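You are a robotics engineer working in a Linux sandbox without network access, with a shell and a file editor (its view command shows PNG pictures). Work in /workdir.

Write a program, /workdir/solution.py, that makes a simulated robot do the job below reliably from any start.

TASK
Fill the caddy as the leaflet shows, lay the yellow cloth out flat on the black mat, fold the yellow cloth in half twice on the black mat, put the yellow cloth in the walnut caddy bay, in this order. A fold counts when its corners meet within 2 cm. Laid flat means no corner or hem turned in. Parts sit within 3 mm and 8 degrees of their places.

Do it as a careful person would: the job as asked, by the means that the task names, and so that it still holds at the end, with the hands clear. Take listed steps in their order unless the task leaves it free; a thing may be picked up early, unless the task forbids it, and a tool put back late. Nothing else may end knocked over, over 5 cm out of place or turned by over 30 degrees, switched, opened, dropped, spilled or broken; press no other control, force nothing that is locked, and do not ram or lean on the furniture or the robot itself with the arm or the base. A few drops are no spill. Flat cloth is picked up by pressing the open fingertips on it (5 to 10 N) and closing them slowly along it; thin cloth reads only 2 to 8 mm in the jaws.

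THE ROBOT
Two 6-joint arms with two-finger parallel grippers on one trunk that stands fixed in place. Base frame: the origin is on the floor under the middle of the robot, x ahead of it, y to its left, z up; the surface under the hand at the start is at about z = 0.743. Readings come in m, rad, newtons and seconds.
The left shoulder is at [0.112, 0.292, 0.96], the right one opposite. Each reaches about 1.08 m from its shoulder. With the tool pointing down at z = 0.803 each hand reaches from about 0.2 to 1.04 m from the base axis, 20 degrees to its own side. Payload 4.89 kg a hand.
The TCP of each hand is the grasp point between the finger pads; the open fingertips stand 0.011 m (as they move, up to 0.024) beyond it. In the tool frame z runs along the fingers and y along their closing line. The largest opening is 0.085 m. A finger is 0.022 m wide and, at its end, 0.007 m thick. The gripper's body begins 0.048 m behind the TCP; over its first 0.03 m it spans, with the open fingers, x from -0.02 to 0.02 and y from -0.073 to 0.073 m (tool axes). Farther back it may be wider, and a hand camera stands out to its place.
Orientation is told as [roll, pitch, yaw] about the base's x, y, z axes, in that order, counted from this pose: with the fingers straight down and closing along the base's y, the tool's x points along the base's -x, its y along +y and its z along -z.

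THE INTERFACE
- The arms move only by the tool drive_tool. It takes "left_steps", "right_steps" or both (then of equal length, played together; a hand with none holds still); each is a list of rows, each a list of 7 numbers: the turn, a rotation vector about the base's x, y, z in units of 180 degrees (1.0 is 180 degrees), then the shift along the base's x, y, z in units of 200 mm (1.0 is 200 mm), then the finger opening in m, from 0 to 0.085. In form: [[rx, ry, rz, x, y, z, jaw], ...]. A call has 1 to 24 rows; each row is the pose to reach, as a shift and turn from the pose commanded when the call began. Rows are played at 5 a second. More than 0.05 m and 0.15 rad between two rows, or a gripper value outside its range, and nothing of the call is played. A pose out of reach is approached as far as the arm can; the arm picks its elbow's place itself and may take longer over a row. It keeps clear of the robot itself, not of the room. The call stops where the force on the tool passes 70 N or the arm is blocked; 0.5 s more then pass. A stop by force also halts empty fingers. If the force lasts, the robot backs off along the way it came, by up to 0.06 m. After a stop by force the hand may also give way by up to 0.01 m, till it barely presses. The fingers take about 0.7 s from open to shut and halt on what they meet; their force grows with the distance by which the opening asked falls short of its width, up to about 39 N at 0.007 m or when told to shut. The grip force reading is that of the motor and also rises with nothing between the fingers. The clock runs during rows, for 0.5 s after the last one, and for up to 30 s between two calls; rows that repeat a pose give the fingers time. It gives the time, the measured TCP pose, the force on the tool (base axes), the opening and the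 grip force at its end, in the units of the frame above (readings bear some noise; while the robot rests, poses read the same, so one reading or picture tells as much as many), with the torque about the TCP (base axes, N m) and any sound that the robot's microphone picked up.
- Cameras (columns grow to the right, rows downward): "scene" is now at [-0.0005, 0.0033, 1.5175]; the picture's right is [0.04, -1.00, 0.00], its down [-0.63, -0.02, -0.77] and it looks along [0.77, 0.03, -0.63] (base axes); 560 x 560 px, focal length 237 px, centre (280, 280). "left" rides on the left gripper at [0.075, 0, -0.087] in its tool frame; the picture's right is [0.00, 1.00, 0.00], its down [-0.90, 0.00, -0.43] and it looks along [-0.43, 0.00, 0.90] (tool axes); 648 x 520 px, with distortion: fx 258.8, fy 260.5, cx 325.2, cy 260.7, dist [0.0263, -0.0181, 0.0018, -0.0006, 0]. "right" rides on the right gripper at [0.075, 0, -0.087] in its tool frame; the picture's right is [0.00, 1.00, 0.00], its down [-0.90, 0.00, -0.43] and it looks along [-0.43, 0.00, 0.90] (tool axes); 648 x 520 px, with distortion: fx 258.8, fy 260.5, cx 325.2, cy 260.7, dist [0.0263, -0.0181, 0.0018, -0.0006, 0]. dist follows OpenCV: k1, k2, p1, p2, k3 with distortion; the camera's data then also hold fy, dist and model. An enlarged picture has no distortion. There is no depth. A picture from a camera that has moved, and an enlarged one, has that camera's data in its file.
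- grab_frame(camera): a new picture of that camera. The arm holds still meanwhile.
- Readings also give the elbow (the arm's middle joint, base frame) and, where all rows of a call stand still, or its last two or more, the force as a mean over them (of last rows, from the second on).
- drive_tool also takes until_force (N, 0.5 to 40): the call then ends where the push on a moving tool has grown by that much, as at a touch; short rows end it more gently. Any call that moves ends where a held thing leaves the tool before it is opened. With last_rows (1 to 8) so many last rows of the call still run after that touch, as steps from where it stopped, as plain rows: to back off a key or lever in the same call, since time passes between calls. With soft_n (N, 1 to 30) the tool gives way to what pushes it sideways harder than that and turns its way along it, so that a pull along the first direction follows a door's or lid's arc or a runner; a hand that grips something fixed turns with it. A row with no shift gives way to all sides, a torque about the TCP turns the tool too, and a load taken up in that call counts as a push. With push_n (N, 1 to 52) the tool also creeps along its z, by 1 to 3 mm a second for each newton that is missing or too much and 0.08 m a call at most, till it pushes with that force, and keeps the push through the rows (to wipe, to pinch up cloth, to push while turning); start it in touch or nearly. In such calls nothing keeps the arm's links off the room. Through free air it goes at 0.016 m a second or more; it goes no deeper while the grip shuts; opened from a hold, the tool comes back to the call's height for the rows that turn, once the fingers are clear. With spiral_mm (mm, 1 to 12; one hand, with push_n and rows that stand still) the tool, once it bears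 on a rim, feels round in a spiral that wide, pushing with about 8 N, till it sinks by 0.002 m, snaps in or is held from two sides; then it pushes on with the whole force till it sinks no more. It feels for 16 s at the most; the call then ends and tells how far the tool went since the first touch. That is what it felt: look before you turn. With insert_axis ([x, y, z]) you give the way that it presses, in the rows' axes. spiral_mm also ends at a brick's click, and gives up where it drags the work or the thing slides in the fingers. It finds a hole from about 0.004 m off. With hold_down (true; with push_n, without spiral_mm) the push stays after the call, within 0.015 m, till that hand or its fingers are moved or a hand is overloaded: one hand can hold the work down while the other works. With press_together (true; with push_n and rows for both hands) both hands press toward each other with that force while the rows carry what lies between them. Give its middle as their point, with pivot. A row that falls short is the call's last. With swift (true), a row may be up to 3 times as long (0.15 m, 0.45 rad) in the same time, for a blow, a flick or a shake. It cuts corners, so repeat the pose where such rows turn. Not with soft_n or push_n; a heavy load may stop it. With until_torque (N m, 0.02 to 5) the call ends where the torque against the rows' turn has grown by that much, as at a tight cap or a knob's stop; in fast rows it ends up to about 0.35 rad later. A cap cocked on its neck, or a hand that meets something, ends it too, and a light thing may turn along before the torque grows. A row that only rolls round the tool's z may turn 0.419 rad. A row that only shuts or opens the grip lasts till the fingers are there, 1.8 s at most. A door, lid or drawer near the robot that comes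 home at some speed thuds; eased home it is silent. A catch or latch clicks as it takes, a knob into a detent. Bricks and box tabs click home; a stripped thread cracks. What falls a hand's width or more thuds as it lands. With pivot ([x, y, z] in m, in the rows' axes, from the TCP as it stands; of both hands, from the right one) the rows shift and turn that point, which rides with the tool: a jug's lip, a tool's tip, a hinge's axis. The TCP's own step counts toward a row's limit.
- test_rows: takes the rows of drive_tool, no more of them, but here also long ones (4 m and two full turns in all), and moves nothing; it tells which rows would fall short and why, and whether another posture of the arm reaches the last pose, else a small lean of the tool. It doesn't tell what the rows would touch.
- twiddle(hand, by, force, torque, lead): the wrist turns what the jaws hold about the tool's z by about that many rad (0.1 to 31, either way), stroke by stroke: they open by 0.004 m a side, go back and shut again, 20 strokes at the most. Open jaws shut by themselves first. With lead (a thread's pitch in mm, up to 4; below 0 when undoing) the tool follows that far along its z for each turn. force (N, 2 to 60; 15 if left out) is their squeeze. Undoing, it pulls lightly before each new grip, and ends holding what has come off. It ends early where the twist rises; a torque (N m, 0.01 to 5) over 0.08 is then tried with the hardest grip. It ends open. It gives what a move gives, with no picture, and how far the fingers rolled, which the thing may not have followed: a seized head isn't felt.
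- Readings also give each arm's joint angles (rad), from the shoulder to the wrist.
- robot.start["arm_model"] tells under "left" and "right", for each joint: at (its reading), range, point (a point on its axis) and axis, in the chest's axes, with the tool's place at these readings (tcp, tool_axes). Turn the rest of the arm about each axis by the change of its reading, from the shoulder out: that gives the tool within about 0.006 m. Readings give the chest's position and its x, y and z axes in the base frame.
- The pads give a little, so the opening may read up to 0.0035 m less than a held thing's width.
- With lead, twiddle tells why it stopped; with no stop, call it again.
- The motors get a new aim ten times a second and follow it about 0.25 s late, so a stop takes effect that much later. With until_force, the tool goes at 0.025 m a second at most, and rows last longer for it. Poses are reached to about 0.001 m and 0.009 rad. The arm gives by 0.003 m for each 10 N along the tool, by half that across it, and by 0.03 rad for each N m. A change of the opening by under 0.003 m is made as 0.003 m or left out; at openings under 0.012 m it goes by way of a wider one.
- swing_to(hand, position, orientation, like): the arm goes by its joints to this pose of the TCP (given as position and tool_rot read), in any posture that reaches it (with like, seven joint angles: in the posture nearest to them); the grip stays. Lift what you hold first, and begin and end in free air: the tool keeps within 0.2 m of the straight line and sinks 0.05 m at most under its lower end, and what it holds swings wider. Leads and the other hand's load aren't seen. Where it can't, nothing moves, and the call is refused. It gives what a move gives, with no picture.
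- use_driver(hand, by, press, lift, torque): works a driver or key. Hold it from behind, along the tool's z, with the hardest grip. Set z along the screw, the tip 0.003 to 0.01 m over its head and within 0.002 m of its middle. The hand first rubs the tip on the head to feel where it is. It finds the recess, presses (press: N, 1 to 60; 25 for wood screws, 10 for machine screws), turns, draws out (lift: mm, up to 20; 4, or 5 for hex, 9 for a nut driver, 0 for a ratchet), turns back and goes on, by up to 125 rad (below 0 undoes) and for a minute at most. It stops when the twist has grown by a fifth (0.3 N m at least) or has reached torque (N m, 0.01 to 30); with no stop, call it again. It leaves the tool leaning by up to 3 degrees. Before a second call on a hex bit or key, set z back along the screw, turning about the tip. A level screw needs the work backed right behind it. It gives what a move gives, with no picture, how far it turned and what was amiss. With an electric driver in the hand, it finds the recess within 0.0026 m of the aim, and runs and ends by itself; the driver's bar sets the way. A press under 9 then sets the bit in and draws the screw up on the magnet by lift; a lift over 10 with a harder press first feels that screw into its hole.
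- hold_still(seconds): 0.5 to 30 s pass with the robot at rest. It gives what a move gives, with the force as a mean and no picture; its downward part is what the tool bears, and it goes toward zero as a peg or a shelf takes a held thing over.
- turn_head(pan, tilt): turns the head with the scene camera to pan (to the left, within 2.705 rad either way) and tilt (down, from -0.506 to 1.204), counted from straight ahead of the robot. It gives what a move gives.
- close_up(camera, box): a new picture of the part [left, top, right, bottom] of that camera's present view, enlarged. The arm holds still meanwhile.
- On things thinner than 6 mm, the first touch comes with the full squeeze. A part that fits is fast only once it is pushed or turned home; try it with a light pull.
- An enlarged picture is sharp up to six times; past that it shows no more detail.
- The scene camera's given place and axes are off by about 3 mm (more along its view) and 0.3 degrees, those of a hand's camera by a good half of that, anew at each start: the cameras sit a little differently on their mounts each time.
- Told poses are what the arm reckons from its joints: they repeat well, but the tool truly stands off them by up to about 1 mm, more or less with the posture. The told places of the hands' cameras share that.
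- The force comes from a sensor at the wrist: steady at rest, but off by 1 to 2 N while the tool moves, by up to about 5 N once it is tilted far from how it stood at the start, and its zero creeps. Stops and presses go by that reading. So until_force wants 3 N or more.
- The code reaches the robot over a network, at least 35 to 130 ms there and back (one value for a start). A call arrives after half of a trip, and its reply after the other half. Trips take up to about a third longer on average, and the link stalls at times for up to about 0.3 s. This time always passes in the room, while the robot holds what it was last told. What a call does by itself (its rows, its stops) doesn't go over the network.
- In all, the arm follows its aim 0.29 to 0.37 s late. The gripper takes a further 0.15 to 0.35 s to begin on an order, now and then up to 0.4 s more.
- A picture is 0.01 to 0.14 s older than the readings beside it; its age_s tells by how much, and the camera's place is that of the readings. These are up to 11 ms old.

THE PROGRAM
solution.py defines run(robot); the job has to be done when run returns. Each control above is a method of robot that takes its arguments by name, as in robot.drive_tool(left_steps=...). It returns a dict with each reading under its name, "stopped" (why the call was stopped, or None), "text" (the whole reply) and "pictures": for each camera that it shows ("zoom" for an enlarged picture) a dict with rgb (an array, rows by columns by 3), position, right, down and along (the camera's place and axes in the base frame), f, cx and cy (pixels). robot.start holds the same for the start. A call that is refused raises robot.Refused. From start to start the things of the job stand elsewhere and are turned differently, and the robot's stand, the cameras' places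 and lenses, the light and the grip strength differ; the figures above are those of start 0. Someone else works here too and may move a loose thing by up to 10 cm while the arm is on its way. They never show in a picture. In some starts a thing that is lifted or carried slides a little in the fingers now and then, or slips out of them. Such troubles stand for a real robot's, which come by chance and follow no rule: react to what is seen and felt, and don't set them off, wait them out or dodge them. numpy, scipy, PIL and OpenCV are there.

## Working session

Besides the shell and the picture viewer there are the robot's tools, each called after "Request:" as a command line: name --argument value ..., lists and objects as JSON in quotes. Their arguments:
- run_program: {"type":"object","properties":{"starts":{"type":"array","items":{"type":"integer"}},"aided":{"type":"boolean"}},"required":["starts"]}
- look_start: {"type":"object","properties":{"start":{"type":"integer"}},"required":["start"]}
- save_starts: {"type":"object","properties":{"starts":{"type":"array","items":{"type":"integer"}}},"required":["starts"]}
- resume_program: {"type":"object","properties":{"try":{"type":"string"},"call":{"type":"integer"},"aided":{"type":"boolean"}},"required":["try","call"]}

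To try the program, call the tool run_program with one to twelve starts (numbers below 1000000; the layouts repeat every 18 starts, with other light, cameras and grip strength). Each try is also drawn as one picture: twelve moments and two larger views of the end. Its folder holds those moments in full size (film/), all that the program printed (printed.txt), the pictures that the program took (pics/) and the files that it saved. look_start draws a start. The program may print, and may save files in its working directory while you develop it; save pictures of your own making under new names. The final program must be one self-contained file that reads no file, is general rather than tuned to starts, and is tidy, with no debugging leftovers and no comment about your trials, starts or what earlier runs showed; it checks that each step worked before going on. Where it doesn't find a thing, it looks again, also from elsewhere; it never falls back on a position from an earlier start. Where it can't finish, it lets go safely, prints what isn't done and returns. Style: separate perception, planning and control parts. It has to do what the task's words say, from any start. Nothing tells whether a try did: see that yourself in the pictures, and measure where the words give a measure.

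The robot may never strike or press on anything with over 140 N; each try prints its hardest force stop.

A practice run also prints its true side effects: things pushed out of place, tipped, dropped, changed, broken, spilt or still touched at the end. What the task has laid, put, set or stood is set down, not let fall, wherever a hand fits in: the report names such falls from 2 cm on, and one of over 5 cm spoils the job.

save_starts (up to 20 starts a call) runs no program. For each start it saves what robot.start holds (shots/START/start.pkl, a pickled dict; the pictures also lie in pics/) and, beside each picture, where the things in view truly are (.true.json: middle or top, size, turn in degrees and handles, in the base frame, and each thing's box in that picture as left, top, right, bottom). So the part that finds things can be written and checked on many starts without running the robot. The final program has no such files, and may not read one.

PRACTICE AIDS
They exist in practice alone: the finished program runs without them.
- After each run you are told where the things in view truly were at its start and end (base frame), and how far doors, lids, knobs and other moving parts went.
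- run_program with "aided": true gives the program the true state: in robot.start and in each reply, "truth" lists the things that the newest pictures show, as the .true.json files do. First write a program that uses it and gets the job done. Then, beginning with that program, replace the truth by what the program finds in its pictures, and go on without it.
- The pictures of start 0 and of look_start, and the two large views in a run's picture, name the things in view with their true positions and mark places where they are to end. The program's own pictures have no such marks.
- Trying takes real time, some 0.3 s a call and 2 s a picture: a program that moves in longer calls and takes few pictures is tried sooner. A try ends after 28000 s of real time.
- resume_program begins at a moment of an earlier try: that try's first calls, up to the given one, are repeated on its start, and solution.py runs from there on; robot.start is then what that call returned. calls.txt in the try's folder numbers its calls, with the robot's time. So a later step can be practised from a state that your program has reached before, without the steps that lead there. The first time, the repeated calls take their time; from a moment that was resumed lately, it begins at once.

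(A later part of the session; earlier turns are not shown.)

```bash
cd /workdir; cat src/c_control.py src/h_run.py; cat t_sv2.py t_sv3.py ed.py
```

```text
# =============================================================================
# Control: moves, grips and pictures
# =============================================================================

ROW_TIME = 0.2
MAX_ROWS = 24
ARM_GAP = 0.008
GIVE = 0.0003  # how far the arm gives along the tool, in m for each N


class Rig:
    """The robot's controls in terms of absolute poses."""

    def __init__(self, robot):
        self.robot = robot
        self.reading = robot.start
        chest = np.array(self.reading["chest position"])
        self.arm = {hand: ArmModel(robot.start["arm_model"][hand], chest) for hand in HANDS}
        self.aim = {hand: self.pose(hand) for hand in HANDS}
        self.jaw = {hand: min(self.width(hand), MAX_JAW) for hand in HANDS}
        self.lens = {camera: View(picture, camera) for camera, picture in robot.start["pictures"].items()}
        self.mount = {hand: self.pose(hand).inverse() @ self.lens[hand].pose for hand in HANDS}
        self.errors = {}
        self.gains = {camera: grey_gain(self.lens["scene"].rgb) for camera in self.lens}

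    def pose(self, hand):
        axes = Rotation.from_euler("xyz", self.reading[hand + "_tool_rot"]).as_matrix() @ FINGERS_DOWN
        return Pose(np.array(self.reading[hand + "_position"], float), axes)

    def width(self, hand):
        return self.reading[hand + "_width"]

    def force(self, hand):
        return np.array(self.reading[hand + "_wrist_force"], float)

    def rest(self, seconds=0.5):
        self.reading = self.robot.hold_still(seconds=seconds)

    def play(self, rows, least_gap=ARM_GAP, **options):
        """Plays {hand: [(pose, jaw), ...]}. Returns why it was stopped, or None."""
        if self.crowding(rows, least_gap):
            return "the arms would meet"
        first, count = 0, len(next(iter(rows.values())))
        while first < count:
            part = {hand: path[first:first + MAX_ROWS] for hand, path in rows.items()}
            empty = [hand for hand in HANDS if self.width(hand) < self.jaw[hand] + 0.0007]
            steps = {hand + "_steps": [self._row(hand, *row) for row in path] for hand, path in part.items()}
            self.reading = self.robot.drive_tool(**steps, **options)
            stopped = self.reading["stopped"]
            short = False
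            for hand, path in part.items():
                aim, self.jaw[hand] = path[-1]
                miss = dist(aim.p, self.pose(hand).p)
                short |= miss > 0.015 and "push_n" not in options
                self.aim[hand] = self.pose(hand) if stopped or miss > 0.004 else aim
                if "push_n" in options and not stopped:
                    self.aim[hand] = self.pose(hand).raised(-GIVE * self.force(hand)[2])
            let_go = re.search(r"row (\d+) \((\w+) hand\): the held thing left", stopped or "")
            if let_go and let_go[2] in empty:
                first += max(1, int(let_go[1]) - 1)
            elif stopped or short:
                return stopped or "the arm fell short"
            else:
                first += MAX_ROWS
        return None

    def gap(self, row):
        """The gap between the arms with the hands of {hand: (pose, jaw)} there and any other where it is."""
        return capsule_gap(*(self.arm[hand].capsules(*row.get(hand, (self.aim[hand], self.jaw[hand]))) for hand in HANDS))

    def crowding(self, rows, least_gap):
        """Whether these rows bring the arms too near each other."""
        least = min(least_gap, self.gap({}) - 0.003)
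        return any(self.gap(dict(zip(rows, row))) < least for row in zip(*rows.values()))

    def _row(self, hand, pose, jaw):
        origin = self.aim[hand]
        rotvec = Rotation.from_matrix(pose.axes @ origin.axes.T).as_rotvec()
        return [float(x) for x in (*rotvec / np.pi, *(pose.p - origin.p) / 0.2, np.clip(jaw, 0.0, MAX_JAW))]

    def rows_through(self, ways, speed, spin):
        """Rows that lead each hand through its poses; the hands pass their n-th poses together."""
        rows = {hand: [self.aim[hand]] for hand in ways}
        for stage in zip(*ways.values()):
            legs = [(self.arm[hand], rows[hand][-1], goal) for hand, goal in zip(ways, stage)]
            seconds = max(max(dist(a.p, b.p) / speed, arm.turning(a, b) / spin) for arm, a, b in legs)
            for hand, (arm, a, b) in zip(ways, legs):
                rows[hand] += arm.between(a, b, max(1, int(np.ceil(seconds / ROW_TIME - 1e-6))))
        return {hand: path[1:] for hand, path in rows.items()}

    def move(self, ways, jaw=None, speed=0.22, spin=0.65, settle=0, **options):
        """Moves {hand: pose or list of poses}. Returns why it was stopped, or None."""
        ways = {hand: way if isinstance(way, list) else [way] for hand, way in ways.items()}
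        rows = self.rows_through(ways, speed, spin)
        jaws = {hand: self.jaw[hand] if jaw is None else jaw for hand in ways}
        return self.play({hand: [(pose, jaws[hand]) for pose in path + path[-1:] * settle]
                          for hand, path in rows.items()}, **options)

    def perform(self, step):
        """Plays a step of a script. Returns why it was stopped, or None."""
        paths = self.rows_through(step.ways, step.speed, 0.65)
        shutting = any(jaw < self.jaw[hand] for hand, jaw in step.jaws.items())
        rows = {}
        for hand in step.ways | step.jaws:
            path = paths.get(hand, [self.aim[hand]] * len(next(iter(paths.values()), [])))
            path = self.arm[hand].between(self.aim[hand], path[-1], 4) if shutting else path
            jaw = step.jaws.get(hand, self.jaw[hand])
            jaws = np.linspace(max(jaw, self.jaw[hand]), jaw, len(path) + 1)[1:]
            rows[hand] = list(zip(path, jaws)) + [(path[-1] if path else self.aim[hand], jaw)] * step.settle
        return self.play(rows, least_gap=0.001)

    def can_follow(self, stages):
        """Whether the robot finds these {hand: (pose, jaw)} in reach and clear of its own body."""
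        picks = np.unique(np.linspace(0, len(stages) - 1, MAX_ROWS).round().astype(int))
        steps = {hand + "_steps": [self._row(hand, *stages[n][hand]) for n in picks] for hand in HANDS}
        return "fall short" not in self.robot.test_rows(**steps)["text"]

    def trim(self, hand, pose, tolerance=0.0004):
        """Takes out what is left between the measured pose and this one."""
        for _ in range(3):
            if dist(self.pose(hand).p, pose.p) < tolerance:
                break
            self.aim[hand] = self.pose(hand)
            self.move({hand: pose}, settle=1)

    def set_jaws(self, hands, jaw, rows=2):
        return self.play({hand: [(self.aim[hand], jaw)] * rows for hand in hands})

    def _view(self, picture, camera):
        view = View(picture, camera).corrected(self.errors)
        view.gain = self.gains[camera]
        if camera in HANDS:
            view.hidden = own_hand_mask(view, self.pose(camera), self.width(camera))
        return view

    def look(self, camera):
        return self._view(self.robot.grab_frame(camera=camera)["pictures"][camera], camera)

    def lens_at(self, camera, tool=None):
        """The camera's whole view as it stands, or as it would with its hand at this pose."""
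        lens = copy.copy(self.lens[camera])
        if camera in HANDS:
            lens.pose = (tool or self.pose(camera)) @ self.mount[camera]
        return lens.corrected(self.errors)

    def zoom(self, camera, points, margin=0.0):
        """An enlarged picture that holds these points of the base frame, as far as the camera sees them."""
        lens = self.lens_at(camera)
        pixels = np.clip(lens.project(points).reshape(-1, 2), 0, lens.size)
        half = np.max((np.ptp(pixels, axis=0) / 2 + margin) / lens.size).clip(1 / 12, 0.45) * lens.size
        centre = np.clip((pixels.min(0) + pixels.max(0)) / 2, half, lens.size - half)
        box = [int(n) for n in (*centre - half, *centre + half)]
        return self._view(self.robot.close_up(camera=camera, box=box)["pictures"]["zoom"], camera)

    def turn_head(self, pan, tilt):
        self.reading = self.robot.turn_head(pan=pan, tilt=tilt)
        self.lens["scene"] = View(self.robot.grab_frame(camera="scene")["pictures"]["scene"], "scene")


# =============================================================================
# The whole job
# =============================================================================

def hands_off(rig):
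    """Sets down whatever the hands still hold, and takes them clear of the table."""
    for hand in HANDS:
        if rig.jaw[hand] == 0 and rig.width(hand) > 0.0007:
            rig.move({hand: rig.aim[hand].at_z(MAT_Z + 0.03)}, until_force=4)
            rig.set_jaws([hand], rig.width(hand) + 0.015, rows=3)
    step_aside(rig, *HANDS)


def run(robot):
    rig = Rig(robot)
    undone = ["filling the caddy", "laying the cloth flat, folding it twice and putting it in the bay"]
    try:
        world = World(set_up(rig))
        fill_caddy(rig, world)
        undone.pop(0)
        put_cloth_away(rig, world)
    except (Unfinished, robot.Refused) as trouble:
        print(f"Stopped, because {trouble}. Not done: {'; '.join(undone)}.")
    finally:
        hands_off(rig)
"""all fitted candidates of saved surveys, true or false"""
import sys; from dev import *
import dev
def load(f):
    k,truth=pickle.load(open(f,'rb')); b=k['bench']; ev=[Evidence(v,b) for v in k['views']]
    for t,e in itertools.product(k.get('seated',[]),ev): e.explain(t)
    hands=HANDS if len(k['views'])>7 else [k['views'][1].camera]
    c=np.vstack([b.mat.to_base(corners_of((0.1,0.27*OUTWARD[h]),(0.7,0.7),TABLE_Z)) for h in hands])
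    wanted=[h.kind for h in HOLES][len(k.get('seated',[])):]
    return k,truth,b,ev,Grid(c.min(0),c.max(0),0.004),wanted
if __name__=='__main__':
  fit0=dev.fit
  for f in sys.argv[1:]:
    k,truth,b,ev,grid,wanted=load(f); L=[]
    def fit1(t,*a,**kw):
        r=fit0(t,*a,**kw); L.append(r); return r
    dev.fit=fit1; t0=time.time()
    found=dev.find_things(ev,b,grid,wanted+[HOLDER],wanted[:1] if k.get("seated") else [])
    T=[t for t in truth if t['name'] in NAMES]
    s=""
    for r in L:
        d=min([dist(t['centre'],r.middle) for t in T if NAMES[t['name']].name==r.kind.name],default=1)
        acc=any(r is q for q in found)
        if ((d>0.005 and r.share>0.2 and r.quality>0.3) or (d<=0.005 and (r.share<0.45 or r.quality<1 or r.tumbled and acc))) and r.kind.name!="pen holder": s+=f" [{r.kind.name[:5]} {'T' if r.tumbled else 'u' if r.upright else 'l'} d{d*1000:.0f} q{r.quality:.2f} s{r.share:.2f}{' ACC' if acc else ''}]"
    print(f[5:-11],f'{len(found)}/{len(wanted)+1} {time.time()-t0:.0f}s',s)
"""worlds from saved surveys"""
from dev import *
import dev
KINDS={k.name:k for k in (OIL,SOAP,PEN,CORK,TIN,APPLICATOR,STICK,HOLDER)}
def world_of(run,n):
    k,truth=pickle.load(open(f'runs/{run}/n{n:03d}_survey.pkl','rb')); w=World(k['bench']); w.loose=k['found']; w.seated=k['seated']; w.leftover=k['leftover']
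    for t in w.loose+w.seated: t.kind=KINDS[t.kind.name]
    st=pickle.load(open(f'shots/{int(run.split("start")[1])%18}/start.pkl','rb')); arms={h:ArmModel(st['arm_model'][h],np.array(st['chest position'])) for h in HANDS}
    return w,arms,k,truth
def crop(k,w,part,size=130):
    best=None
    for v in k['views'][1:]:
        c=v.project(part.middle)
        if v.camera!='scene' and v.shows(c[None],3)[0]:
            s=unit(v.pose.p-part.middle)[2]
            if best is None or s>best[0]: best=(s,v,c)
    _,v,c=best or (0,k['views'][0],k['views'][0].project(part.middle)); im=v.rgb.copy()
    for q in v.project(w.leftover): cv2.circle(im,tuple(int(x) for x in np.clip(q,-9,999)),0,(255,0,255),-1)
    draw_pieces(v,part.pose,pieces_of(part.kind),im)
    return cv2.resize(cv2.getRectSubPix(im,(size,size),tuple(map(float,c))),(300,300))
CASES=[('070_start20',9,SOAP),('070_start20',20,CORK),('070_start22',31,CORK),('070_start22',50,PEN),('070_start26',78,STICK),('070_start27',27,CORK),('070_start27',43,PEN),('070_start27',90,STICK),('070_start27',102,STICK)]
CASES[1]=('070_start20',11,CORK)
if __name__=='__main__':
    ims=[]
    for run,n,kind in CASES:
        w,arms,k,truth=world_of(run,n)
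        part=min([t for t in w.loose if t.kind is kind],key=lambda t:t.middle[1])
        tr=min([t for t in truth if NAMES.get(t['name']) is kind],key=lambda t:dist(t['centre'],part.middle),default=None)
        print(run,n,kind.name,'T' if part.tumbled else '',part.middle,'axis',part.pose.axes[:,2].round(2),'caddy',w.bench.caddy.to_local(part.middle)[:2],'err',tr and ((tr['centre']-part.middle)*1000).round(1),tr and tr.get('tilt'),'leftover near',(np.linalg.norm(w.leftover-part.middle,axis=1)<0.07).sum())
        ims.append(crop(k,w,part))
    ims.append(ims[0]*0)
    Image.fromarray(np.vstack([np.hstack(ims[:5]),np.hstack(ims[5:])])).save('pics/m.png')
def edit(p,*pairs):
    s=open(p).read()
    for a,b in pairs:
        assert s.count(a)==1,(p,s.count(a),a); s=s.replace(a,b)
    open(p,'w').write(s)
def between(p,a,b,new):
    s=open(p).read(); i=s.index(a); j=s.index(b,i) if b else len(s); open(p,'w').write(s[:i]+new+s[j:])
```

```bash
cd /workdir; cat src/d_survey.py src/f_cloth.py src/g_fold.py
```

```text
# =============================================================================
# The job, first stage: finding the fixed things and calibrating the cameras
# =============================================================================

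TRAVEL_Z = 0.92


class Unfinished(Exception):
    """A step could not be done."""


@dataclass
class Bench:
    """The level poses of the things that stay where they are."""
    mat: Pose
    caddy: Pose
    leaflet: Pose


def rest_pose(hand):
    """A pose beside the work, out of the scene camera's way."""
    return Pose(np.array([0.48, 0.5 * OUTWARD[hand], 1.06]), tool_axes())


def risen(rig, hand, z):
    """The hand's pose raised to at least this height."""
    here = rig.aim[hand]
    return rig.arm[hand].leaning(at_height(here.p, max(here.p[2], z)), *yaw_and_lean(here.axes), spare=0.003)


def step_aside(rig, *hands):
    hands = [hand for hand in hands if dist(rig.aim[hand].p, rest_pose(hand).p) > 0.01]
    if hands:
        rig.move({hand: [risen(rig, hand, TRAVEL_Z), rest_pose(hand)] for hand in hands}, speed=0.24)


def balance_on_mat(view, mat):
    """The gains that make the mat grey in this picture."""
    pixels = view.project(mat.to_base(Grid.around((0, 0), MAT_SIDE / 2 - 0.02, 0.01).points(MAT_Z)))
    return grey_gain(sample(view.rgb.astype(np.float32), pixels[view.shows(pixels)]))


def find_bench(rig):
    """Finds mat, caddy and leaflet with the scene camera, turning the head if one of them is not seen."""
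    pan, tilt = rig.reading["head pan, tilt"]
    for glance in (None, (0.0, 0.8), (0.3, 0.7), (-0.3, 0.7), (0.0, 1.0), (pan, tilt)):
        if glance:
            rig.turn_head(*glance)
        view = rig.zoom("scene", corners_of((0.8, 0.0), (0.9, 1.0), TABLE_Z))
        mat = find_mat(view)
        if mat is None:
            continue
        view.gain = rig.gains["scene"] = balance_on_mat(view, mat)
        caddy, leaflet = find_caddy(view), find_leaflet(view, mat)
        if caddy is not None and leaflet is not None:
            return Bench(mat, caddy, leaflet)
    raise Unfinished("the mat, the caddy or the leaflet was not found")


def calibrate(rig, bench):
    """Looks at the caddy's holes and the mat's edges from all round, and fits the cameras' mounts to that."""
    holes = bench.caddy.to_base([0.06, 0.0, CADDY_Z + 0.11])
    corner = bench.mat.to_base([-0.06, 0.06, MAT_Z + 0.25])
    whole_caddy = bench.caddy.to_base(corners_of((0, 0), CADDY_SIZE, CADDY_Z))
    whole_mat = bench.mat.to_base(corners_of((0, 0), (MAT_SIDE, MAT_SIDE), MAT_Z))
    scene = rig.zoom("scene", np.vstack([whole_caddy, whole_mat]), margin=6)
    views = {"mat": [scene], "caddy": [scene]}
    for yaw in (-2.2, -0.9, 0.0, 0.9, 2.2):
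        rig.move({RIGHT: rig.arm[RIGHT].leaning(holes, yaw), LEFT: rig.arm[LEFT].leaning(corner, yaw - 0.4)}, settle=2)
        views["caddy"].append(rig.zoom(RIGHT, whole_caddy, margin=10))
        views["mat"].append(rig.zoom(LEFT, whole_mat, margin=10))
    rig.move({RIGHT: rig.arm[RIGHT].leaning(bench.mat.to_base([-0.04, -0.1, MAT_Z + 0.28]), 0.0),
              LEFT: rest_pose(LEFT)}, settle=2)
    both = rig.zoom(RIGHT, np.vstack([whole_caddy, whole_mat]))
    sightings = [(view, "mat", *mat_outline(bench.mat, view.pose.p)) for view in views["mat"] + [both]]
    sightings += [(view, "caddy", *caddy_outline(HOLES)) for view in views["caddy"] + [both]]
    poses, rig.errors, shares = adjust(sightings, *first_fit(sightings, {"mat": bench.mat, "caddy": bench.caddy}))
    bench.mat, bench.caddy = poses["mat"], poses["caddy"]
    rig.gains[LEFT] = balance_on_mat(views["mat"][3], bench.mat)
    rig.gains[RIGHT] = balance_on_mat(both, bench.mat)
    return shares


def set_up(rig):
    """Finds the fixed things, with the cameras calibrated on them."""
    for _ in range(3):
        step_aside(rig, *HANDS)
        rig.errors = {}
        bench = find_bench(rig)
        shares = calibrate(rig, bench)
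        note('calibrated', shares=np.round(shares, 2))
        if np.median(shares) > 0.8:
            step_aside(rig, *HANDS)
            behind = bench.mat.to_base(corners_of((0.3, -0.03), (0.4, 0.8), TABLE_Z))
            bench.leaflet = find_leaflet(rig.zoom("scene", behind), bench.mat) or bench.leaflet
            note('bench', mat=bench.mat.p, caddy=bench.caddy.p, leaflet=bench.leaflet.p, yaw=np.degrees(bearing(bench.leaflet.axes[:, 0])))
            return bench
    raise Unfinished("the cameras could not be calibrated on the mat and the caddy")


# =============================================================================
# The job, third stage: laying the cloth out flat
# =============================================================================

def gaze(rig, hand, spot, lean, distance):
    """The pose from which a hand's camera looks past its fingers at a spot on the mat."""
    axes = tool_axes(-OUTWARD[hand] * np.pi / 2, lean)
    eye = at_height(spot, MAT_Z) - distance * axes @ unit([-0.12, 0.0, 1.0])
    return Pose(eye - axes @ rig.mount[hand].p, axes)


def scan(rig, world, hand, spot, half=0.24, distance=0.46):
    """The relief of the cloth round a spot, from two pictures of a free hand's camera."""
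    arm = rig.arm[hand]
    outward = heading(arm.azimuth(at_height(spot, MAT_Z)))
    for extra in np.arange(0.0, 0.9, 0.04):
        poses = [gaze(rig, hand, spot, outward * extra + (side * 0.13, 0.0), distance) for side in (1, -1)]
        if arm.reaches(*poses) and all(rig.gap({hand: (pose, MAX_JAW)}) > 0.03 for pose in poses):
            break
    views = []
    for pose in sorted(poses, key=lambda pose: dist(pose.p, rig.aim[hand].p)):
        rig.move({hand: [risen(rig, hand, TRAVEL_Z), pose]}, jaw=MAX_JAW, speed=0.24, spin=0.72, settle=2)
        views.append(rig.zoom(hand, corners_of(spot[:2], (1.7 * half, 1.7 * half), MAT_Z)))
    return Relief(views, world.bench, spot, half)


def locate_cloth(rig, world):
    """The middle of the cloth as the scene camera sees it."""
    step_aside(rig, *HANDS)
    table = world.bench.mat.to_base(corners_of((0.1, 0.0), (0.7, 1.25), TABLE_Z))
    view = rig.zoom("scene", table)
    patch = largest_patch(cloth_mask(view) & silhouette(view, level_pose(0, 0, 0), [table], grow=15))
    if patch.sum() < 150:
        raise Unfinished("the cloth was not found")
    return view.on_plane(np.argwhere(patch)[:, ::-1], MAT_Z + 0.01).mean(0)[:2]


def has_cloth(rig, hand):
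    return rig.jaw[hand] == 0 and rig.width(hand) > 0.0007


def run_script(rig, steps):
    """Plays steps one after the other. Returns whether none was stopped and the cloth stayed in the hands."""
    for step in steps:
        stopped = rig.perform(step)
        if stopped or not all(has_cloth(rig, hand) for hand in step.holding):
            note('script', step=[s is step for s in steps].index(True), stopped=stopped, w=[rig.width(h) for h in HANDS])
            return False
    return True


def pinch_up(rig, holds):
    """Presses the open fingertips on the cloth and closes them along it. Returns whether all these hands got it."""
    ways = {}
    for hold in holds:
        hand, rig.jaw[hold.hand] = hold.hand, hold.pinch.jaw
        over = rig.arm[hand].leaning(at_height(hold.pose.p, TRAVEL_Z - 0.03), *yaw_and_lean(hold.pose.axes), spare=0.003)
        ways[hand] = [risen(rig, hand, TRAVEL_Z - 0.03), over, hold.pose.raised(hold.pinch.top + 0.02)]
    if rig.move(ways) or rig.move({hold.hand: hold.pose.raised(0.008) for hold in holds}, speed=0.06):
        return False
    shares = (1, 1, 1, 1, 1, *np.linspace(1, 0, 7)[1:], 0, 0)
    rig.play({hold.hand: [(rig.aim[hold.hand], hold.pinch.jaw * share) for share in shares] for hold in holds}, push_n=7)
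    note('pinch', w=[(h.hand, rig.width(h.hand), round((rig.pose(h.hand).p[2] - h.pose.p[2]) * 1000, 1), round(h.pinch.flaw, 1)) for h in holds])
    rig.move({hold.hand: [rig.aim[hold.hand].raised(rise) for rise in (0.0025, 0.003, 0.0035, 0.03)] for hold in holds}, speed=0.1)
    return all(has_cloth(rig, hold.hand) for hold in holds)


def release(rig, world, *hands):
    """Lets the cloth go and draws these hands clear; cloth that hangs high is first lowered onto the mat."""
    high = {hand: rig.aim[hand] for hand in hands if has_cloth(rig, hand) and fingertips(rig.aim[hand])[2] > MAT_Z + 0.085}
    if high:
        shift = at_height(world.bench.mat.p, MAT_Z + 0.05) - np.mean([fingertips(pose) for pose in high.values()], axis=0)
        rig.move({hand: [within_reach(rig.arm[hand], pose.shifted(shift * (1, 1, drop))) for drop in (0, 1)]
                  for hand, pose in high.items()}, speed=0.12)
    rig.set_jaws(hands, 0.03, rows=3)
    backed = {hand: rig.aim[hand].shifted(-0.035 * rig.aim[hand].axes[:, 2]) for hand in hands}
    rig.move({hand: [pose, rig.arm[hand].leaning(pose.raised(0.04).p, *yaw_and_lean(pose.axes), spare=0.003)]
              for hand, pose in backed.items()}, speed=0.15)


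def carry(rig, path, speed):
    """Leads both hands through a path of pose pairs. Returns whether they got there with the cloth."""
    return run_script(rig, [Step({hand: [poses[hand] for poses in path] for hand in HANDS}, speed=speed, holding=HANDS)])


def drag_out(rig, world, hold):
    """Lets the cloth hang from one hand and draws it out over the mat, toward that hand's side."""
    hand, mat, arm = hold.hand, world.bench.mat, rig.arm[hold.hand]
    tail, head = (mat.to_base([x, y * OUTWARD[hand], 0.0])[:2] for x, y in ((0.05, -0.15), (-0.1, 0.2)))
    yaw = bearing(tail - head) + hold.twist
    start = over_fingertips(arm, at_height(fingertips(rig.aim[hand]), MAT_Z + 0.3), yaw_and_lean(rig.aim[hand].axes)[0])
    path = [over_fingertips(arm, at_height(tail + share * (head - tail), MAT_Z + z), yaw)
            for share, z in ((0.0, 0.42), (0.05, 0.38), (0.55, 0.19), (1.0, 0.07))]
    step_aside(rig, *(other for other in HANDS if other != hand))
    rig.move({hand: [start, path[0]]}, speed=0.22, settle=2)
    note('hanging', F=rig.force(hand).round().tolist(), w=rig.width(hand))
    if has_cloth(rig, hand):
        rig.move({hand: path[1:]}, speed=0.16)
    return tail + 0.3 * (head - tail)


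def stretch(rig):
    """Draws the hands apart till the cloth between them is taut. Returns their span."""
    line = unit(rig.aim[LEFT].p - rig.aim[RIGHT].p) * (1, 1, 0)
    room_left = (CLOTH_SIDE * 1.42 - hands_span(rig)) / 2
    rig.move({hand: rig.aim[hand].shifted(line * OUTWARD[hand] * room_left) for hand in HANDS}, speed=0.025, until_force=3.5)
    return hands_span(rig)


def hands_span(rig):
    return dist(*(fingertips(rig.pose(hand)) for hand in HANDS))


def lay(rig, world, plan):
    """Lifts the cloth by two holds, stretches it if it is slack, and draws it down over the mat.

    Returns the span held; None where the cloth was not laid.
    """
    mat, arms = world.bench.mat, rig.arm
    if not carry(rig, raising_path(arms, rig.aim, mat.p, HANG_Z), speed=0.2):
        return None
    span = hands_span(rig)
    if plan.slack:
        span = stretch(rig) - 0.014
        turned = pair_poses(arms, mat.p, np.pi / 2, span, HANG_Z, plan.yaws(span))
        if path_is_clear(arms, [rig.aim, turned], world.obstacles()) and not carry(rig, [turned], speed=0.22):
            return None
        span = stretch(rig) - 0.004
    steps = plan_laying(arms, rig.aim, plan, span, mat, world.obstacles())
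    note('stretched', span=round(span, 3), w=[rig.width(h) for h in HANDS], way=plan.way, steps=bool(steps))
    return span if steps and all(has_cloth(rig, hand) for hand in HANDS) and run_script(rig, steps) else None


def stroke(rig, presses, force=7):
    """Presses the shut fingertips on the cloth and draws them along the mat."""
    ways = {hand: [risen(rig, hand, TRAVEL_Z - 0.03),
                   rig.arm[hand].leaning(at_height(press.pose.p, TRAVEL_Z - 0.05), *yaw_and_lean(press.pose.axes), spare=0.003),
                   press.pose.raised(press.top + 0.015)] for hand, press in presses.items()}
    if not (rig.move(ways, jaw=0.0) or rig.move({hand: press.pose.raised(0.005) for hand, press in presses.items()}, speed=0.06)):
        count = int(max(np.linalg.norm(press.shift) for press in presses.values()) / 0.02) + 2
        paths = [np.linspace(press.tautening, press.shift, count) for press in presses.values()]
        starts, trace = {hand: rig.aim[hand].p for hand in presses}, []
        for goals in zip(*paths):
            if any(abs(rig.force(hand)[2] - force) > 0.45 * force for hand in presses):
                rig.play({hand: [(rig.aim[hand], 0.0)] * 4 for hand in presses}, push_n=force)
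                trace.append('P')
            why = rig.move({hand: Pose(at_height(starts[hand] + goal, rig.aim[hand].p[2]), rig.aim[hand].axes)
                            for hand, goal in zip(presses, goals)}, speed=0.025, until_force=20)
            trace.append(('S' if why else '') + '/'.join('%d,%d' % (np.hypot(*rig.force(h)[:2]), rig.force(h)[2]) for h in presses))
        note('stroked', F=' '.join(trace))
    rig.move({hand: risen(rig, hand, MAT_Z + 0.12) for hand in presses})


def survey_cloth(rig, world, spot, hands=HANDS):
    """The cloth's relief, seen by the nearest of these hands: round a spot, or else wherever the cloth is found."""
    for _ in range(3):
        viewer = min(hands, key=lambda hand: dist(rig.arm[hand].base[:2], spot))
        step_aside(rig, *(hand for hand in hands if hand != viewer))
        relief = scan(rig, world, viewer, spot)
        if relief.share < 0.03:
            spot = locate_cloth(rig, world)
        elif relief.is_cut_off and dist(relief.middle, spot) > 0.04:
            spot = relief.middle
        else:
            return relief
    raise Unfinished("the cloth could not be seen well")


def open_up(rig, world, relief, anchor, doubt):
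    """One step from a heap toward an open cloth.

    Returns the hold that is kept, if any, where the cloth lies, and the way in which its edge last held faces.
    """
    free = [hand for hand in HANDS if anchor is None or hand != anchor.hand]
    anchor = anchor and replace(anchor, pose=rig.aim[anchor.hand], cost=0.0)
    plan, singles = plan_opening(rig.arm, relief, anchor, doubt, world.bench.mat, world.obstacles())
    chosen = [plan.holds[hand] for hand in free] if plan else [
        hold for hold in singles if rig.gap({hold.hand: (hold.pose, PINCH_JAW)}) > 0.015][:1]
    note(('pair' if plan.holds[LEFT].pinch.jaw == PINCH_JAW else 'hem') if plan else 'kite', relief=relief, pinches=[hold.pinch for hold in chosen], cost=plan and round(plan.cost, 1))
    step_aside(rig, *(hand for hand in free if hand not in [hold.hand for hold in chosen]))
    if not chosen or not pinch_up(rig, chosen):
        release(rig, world, *(free if chosen else HANDS))
        return anchor if chosen else None, relief.middle, doubt
    if plan:
        span = lay(rig, world, plan)
        chosen = sorted((hold for hold in plan.holds.values() if has_cloth(rig, hold.hand)), key=lambda hold: hold.pinch.flaw)
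        if span or len(chosen) != 1:
            keep = chosen[0] if chosen and span and span > CLOTH_SIDE else None
            release(rig, world, *(hand for hand in HANDS if keep is None or hand != keep.hand))
            return keep, world.bench.mat.p[:2], np.array([plan.way, 0.0])
    elif anchor is not None:
        release(rig, world, anchor.hand)
    spot = drag_out(rig, world, chosen[0])
    return chosen[0] if has_cloth(rig, chosen[0].hand) else None, spot, np.zeros(2)


def spread_out(rig, world, rounds=50):
    """Lays the cloth out flat on the mat. Returns its pattern."""
    mat, obstacles = world.bench.mat, world.obstacles()
    anchor, spot, lack, doubt = None, locate_cloth(rig, world), np.inf, np.zeros(2)
    for _ in range(rounds):
        relief = survey_cloth(rig, world, spot, [hand for hand in HANDS if anchor is None or hand != anchor.hand])
        presses = None
        if anchor is None and relief.share > 0.55:
            square = fit_square(relief, doubt)
            if is_flat(square, relief) and is_on_mat(square.corners, mat):
                note('flat', relief=relief, gaps=[int(g * 1000) for g in square.gaps.max(1)])
                return Pattern(relief, flat_corners(relief, square))
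            if is_flat(square, relief):
                presses = plan_centring(rig.arm, relief, square, mat, obstacles)
            elif square.gaps.mean() < 0.9 * lack and square.gaps[:, 3:-3].max(1).min() < 0.012:
                presses = plan_stroke(rig.arm, relief, square, obstacles)
        if presses:
            note('stroke', relief=relief, gaps=[int(g * 1000) for g in square.gaps.max(1)], presses=presses)
            stroke(rig, presses)
            spot, lack = mat.p[:2], square.gaps.mean()
        else:
            anchor, spot, doubt = open_up(rig, world, relief, anchor, doubt)
            lack = np.inf
    raise Unfinished("the cloth could not be laid flat")


# =============================================================================
# The job, last stage: folding the cloth twice and putting it in the bay
# =============================================================================

def open_corners(rig, pattern, frame):
    """The two open corners of the halved cloth; None unless both layers end there."""
    view = rig.zoom("scene", frame.to_base(corners_of((0.08, 0.0), (0.2, 0.36), MAT_Z)))
    outer = np.array([corner_near(view, frame, expected, 0.005) for expected in HALVED])
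    tops = [pattern.corner_near([view], frame, expected, lambda xy: MAT_Z + 0.003) for expected in HALVED]
    note('halved', picture=view, outer=(outer * 1000).round().tolist(), tops=[t is not None and (t * 1000).round().tolist() for t in tops],
         true=[(frame.to_local(c)[:2] * 1000).round().tolist() for c in SPY[0].things.get('yellow cloth', {}).get('own_corners', [])])
    together = all(top is not None and dist(top, corner) < 0.012 for top, corner in zip(tops, outer))
    return outer if together and np.all(np.abs(outer - HALVED) < (0.008, 0.012)) else None


def fold_once(rig, holds, pattern, frame):
    """Folds the flat cloth in half and keeps hold of the crease. Returns its two open corners; None where it failed."""
    if not pinch_up(rig, holds):
        return None
    hang, lay_down, lift_again = placed(halving(), frame, rig.arm)
    lift = Step({hold.hand: [over_fingertips(rig.arm[hold.hand], at_height(hold.pinch.spot, MAT_Z + z), bearing(hold.pinch.inward))
                             for z in (0.06, 0.17)] for hold in holds}, settle=2, holding=HANDS)
    for first in (lift, lift_again, lift_again):
        if not run_script(rig, [first, hang, lay_down]):
            return None
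        corners = open_corners(rig, pattern, frame)
        if corners is not None:
            return corners
    return None


def fold_again(rig, frame, corners):
    """Folds the halved cloth in half again and lets it go. Returns whether the hands kept their holds."""
    if not run_script(rig, placed(taking_hem(corners[1]) + turning_over(corners)[:1], frame, rig.arm)):
        return False
    view = rig.zoom(RIGHT, frame.to_base(corners_of(corners[0], (0.1, 0.1), MAT_Z)))
    fixed = corner_near(view, frame, corners[0], 0.002)
    note('corner', view=view, at=(fixed * 1000).round(), true=[(frame.to_local(c)[:2] * 1000).round().tolist() for c in SPY[0].things.get('yellow cloth', {}).get('own_corners', [])])
    return dist(fixed, corners[0]) < 0.035 and run_script(rig, placed(turning_over(np.array([fixed, corners[1]]))[1:], frame, rig.arm))


def neaten(rig, world, spot, pattern, tolerance):
    """Measures the folded cloth, and strokes its topmost layer out to the corner where that falls short.

    Returns the stack; None where it isn't folded well.
    """
    step_aside(rig, LEFT)
    for strokes_left in (3, 2, 1, 0):
        relief = scan(rig, world, RIGHT, spot, half=0.15, distance=0.36)
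        stack = measure_stack(relief, pattern) if relief.share > 0.1 else None
        note('folded', relief=relief, stack=stack and ((stack.size * 1000).round(), round(stack.fill, 2), round(float(stack.spread), 3)))
        if stack is None or not stack.is_a_quarter:
            return None
        worthwhile = stack.spread > tolerance and strokes_left > (2 if stack.top is None else 0)
        press = worthwhile and plan_smoothing(rig.arm[RIGHT], stack, smoothing_goal(stack, world.bench.caddy), world.obstacles())
        if not press:
            return stack if stack.spread < 0.018 else None
        stroke(rig, {RIGHT: press}, force=5)


def fold_twice(rig, world, flat):
    """Folds the flat cloth with this pattern in half twice on the mat.

    Returns the stack and the pattern of its topmost layer; None where it isn't folded well.
    """
    mat, obstacles = world.bench.mat, world.obstacles()
    step_aside(rig, *HANDS)
    frame = next((frame for frame, stages in fold_frames(rig.arm, mat, obstacles) if rig.can_follow(stages)), None)
    if frame is None:
        raise Unfinished("there is no room to fold the cloth")
    holds = plan_halving_holds(rig.arm, flat.corners, obstacles)
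    if holds is None:
        return None
    pattern = flat.turned(bearing(holds[0].pinch.spot - holds[1].pinch.spot) - np.pi / 2)
    note('frame', at=(frame.p - mat.p)[:2], dump=pattern)
    corners = fold_once(rig, holds, pattern, frame)
    if corners is None or not fold_again(rig, frame, corners):
        release(rig, world, *HANDS)
        return None
    rig.move({hand: risen(rig, hand, TRAVEL_Z - 0.04) for hand in HANDS})
    stack = neaten(rig, world, frame.to_base([0.06, CLOTH_SIDE / 4, 0.0])[:2], pattern.turned(np.pi), 0.015)
    return (stack, pattern.turned(np.pi)) if stack and is_on_mat(stack.corners, mat, 0.012) else None


def grip_crease(rig, stack):
    """Pins the stack with one finger and ploughs the other under the crease on its right. Returns the grip's place."""
    inward, yaw = stack.pose.axes[:2, 1], bearing(stack.pose.axes[:, 0])
    spot = stack.pose.p[:2] + inward * (PINCH_JAW / 2 - 0.008 - stack.size[1] / 2)
    pose = tips_at(spot, 0.002, tool_axes(yaw, inward * 0.04), PINCH_JAW)
    if rig.move({RIGHT: [risen(rig, RIGHT, TRAVEL_Z - 0.04), pose.raised(0.1), pose.raised(0.02), pose.raised(0.005)]}, jaw=PINCH_JAW):
        return None
    shares = (0, 0, 0, 0, *np.linspace(0, 1, 13), 1, 1)
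    rig.play({RIGHT: [(rig.aim[RIGHT].shifted(at_height(inward, 0) * share * PINCH_JAW / 2), PINCH_JAW * (1 - share))
                      for share in shares]}, push_n=8)
    note('plough', w=rig.width(RIGHT))
    return fingertips(rig.aim[RIGHT])[:2] if has_cloth(rig, RIGHT) else None


def stow(rig, world, stack, pattern):
    """Draws the folded cloth into the caddy's bay. Returns whether it lies there, still folded."""
    caddy = world.bench.caddy
    grip = grip_crease(rig, stack)
    if grip is None or not run_script(rig, drawing_in(grip, bearing(stack.pose.axes[:, 0]), caddy)):
        release(rig, world, RIGHT)
        return False
    stack = neaten(rig, world, caddy.to_base([*BAY_CENTRE, 0.0])[:2], pattern, 0.012)
    return stack is not None and is_in_bay(stack.corners, caddy)


def put_cloth_away(rig, world):
    """Lays the cloth flat, folds it and stows it; where a step fails it begins again with laying it flat."""
    for _ in range(4):
        folded = fold_twice(rig, world, spread_out(rig, world))
        if folded and stow(rig, world, *folded):
            return
    raise Unfinished("the cloth could not be folded and put in the bay")
```

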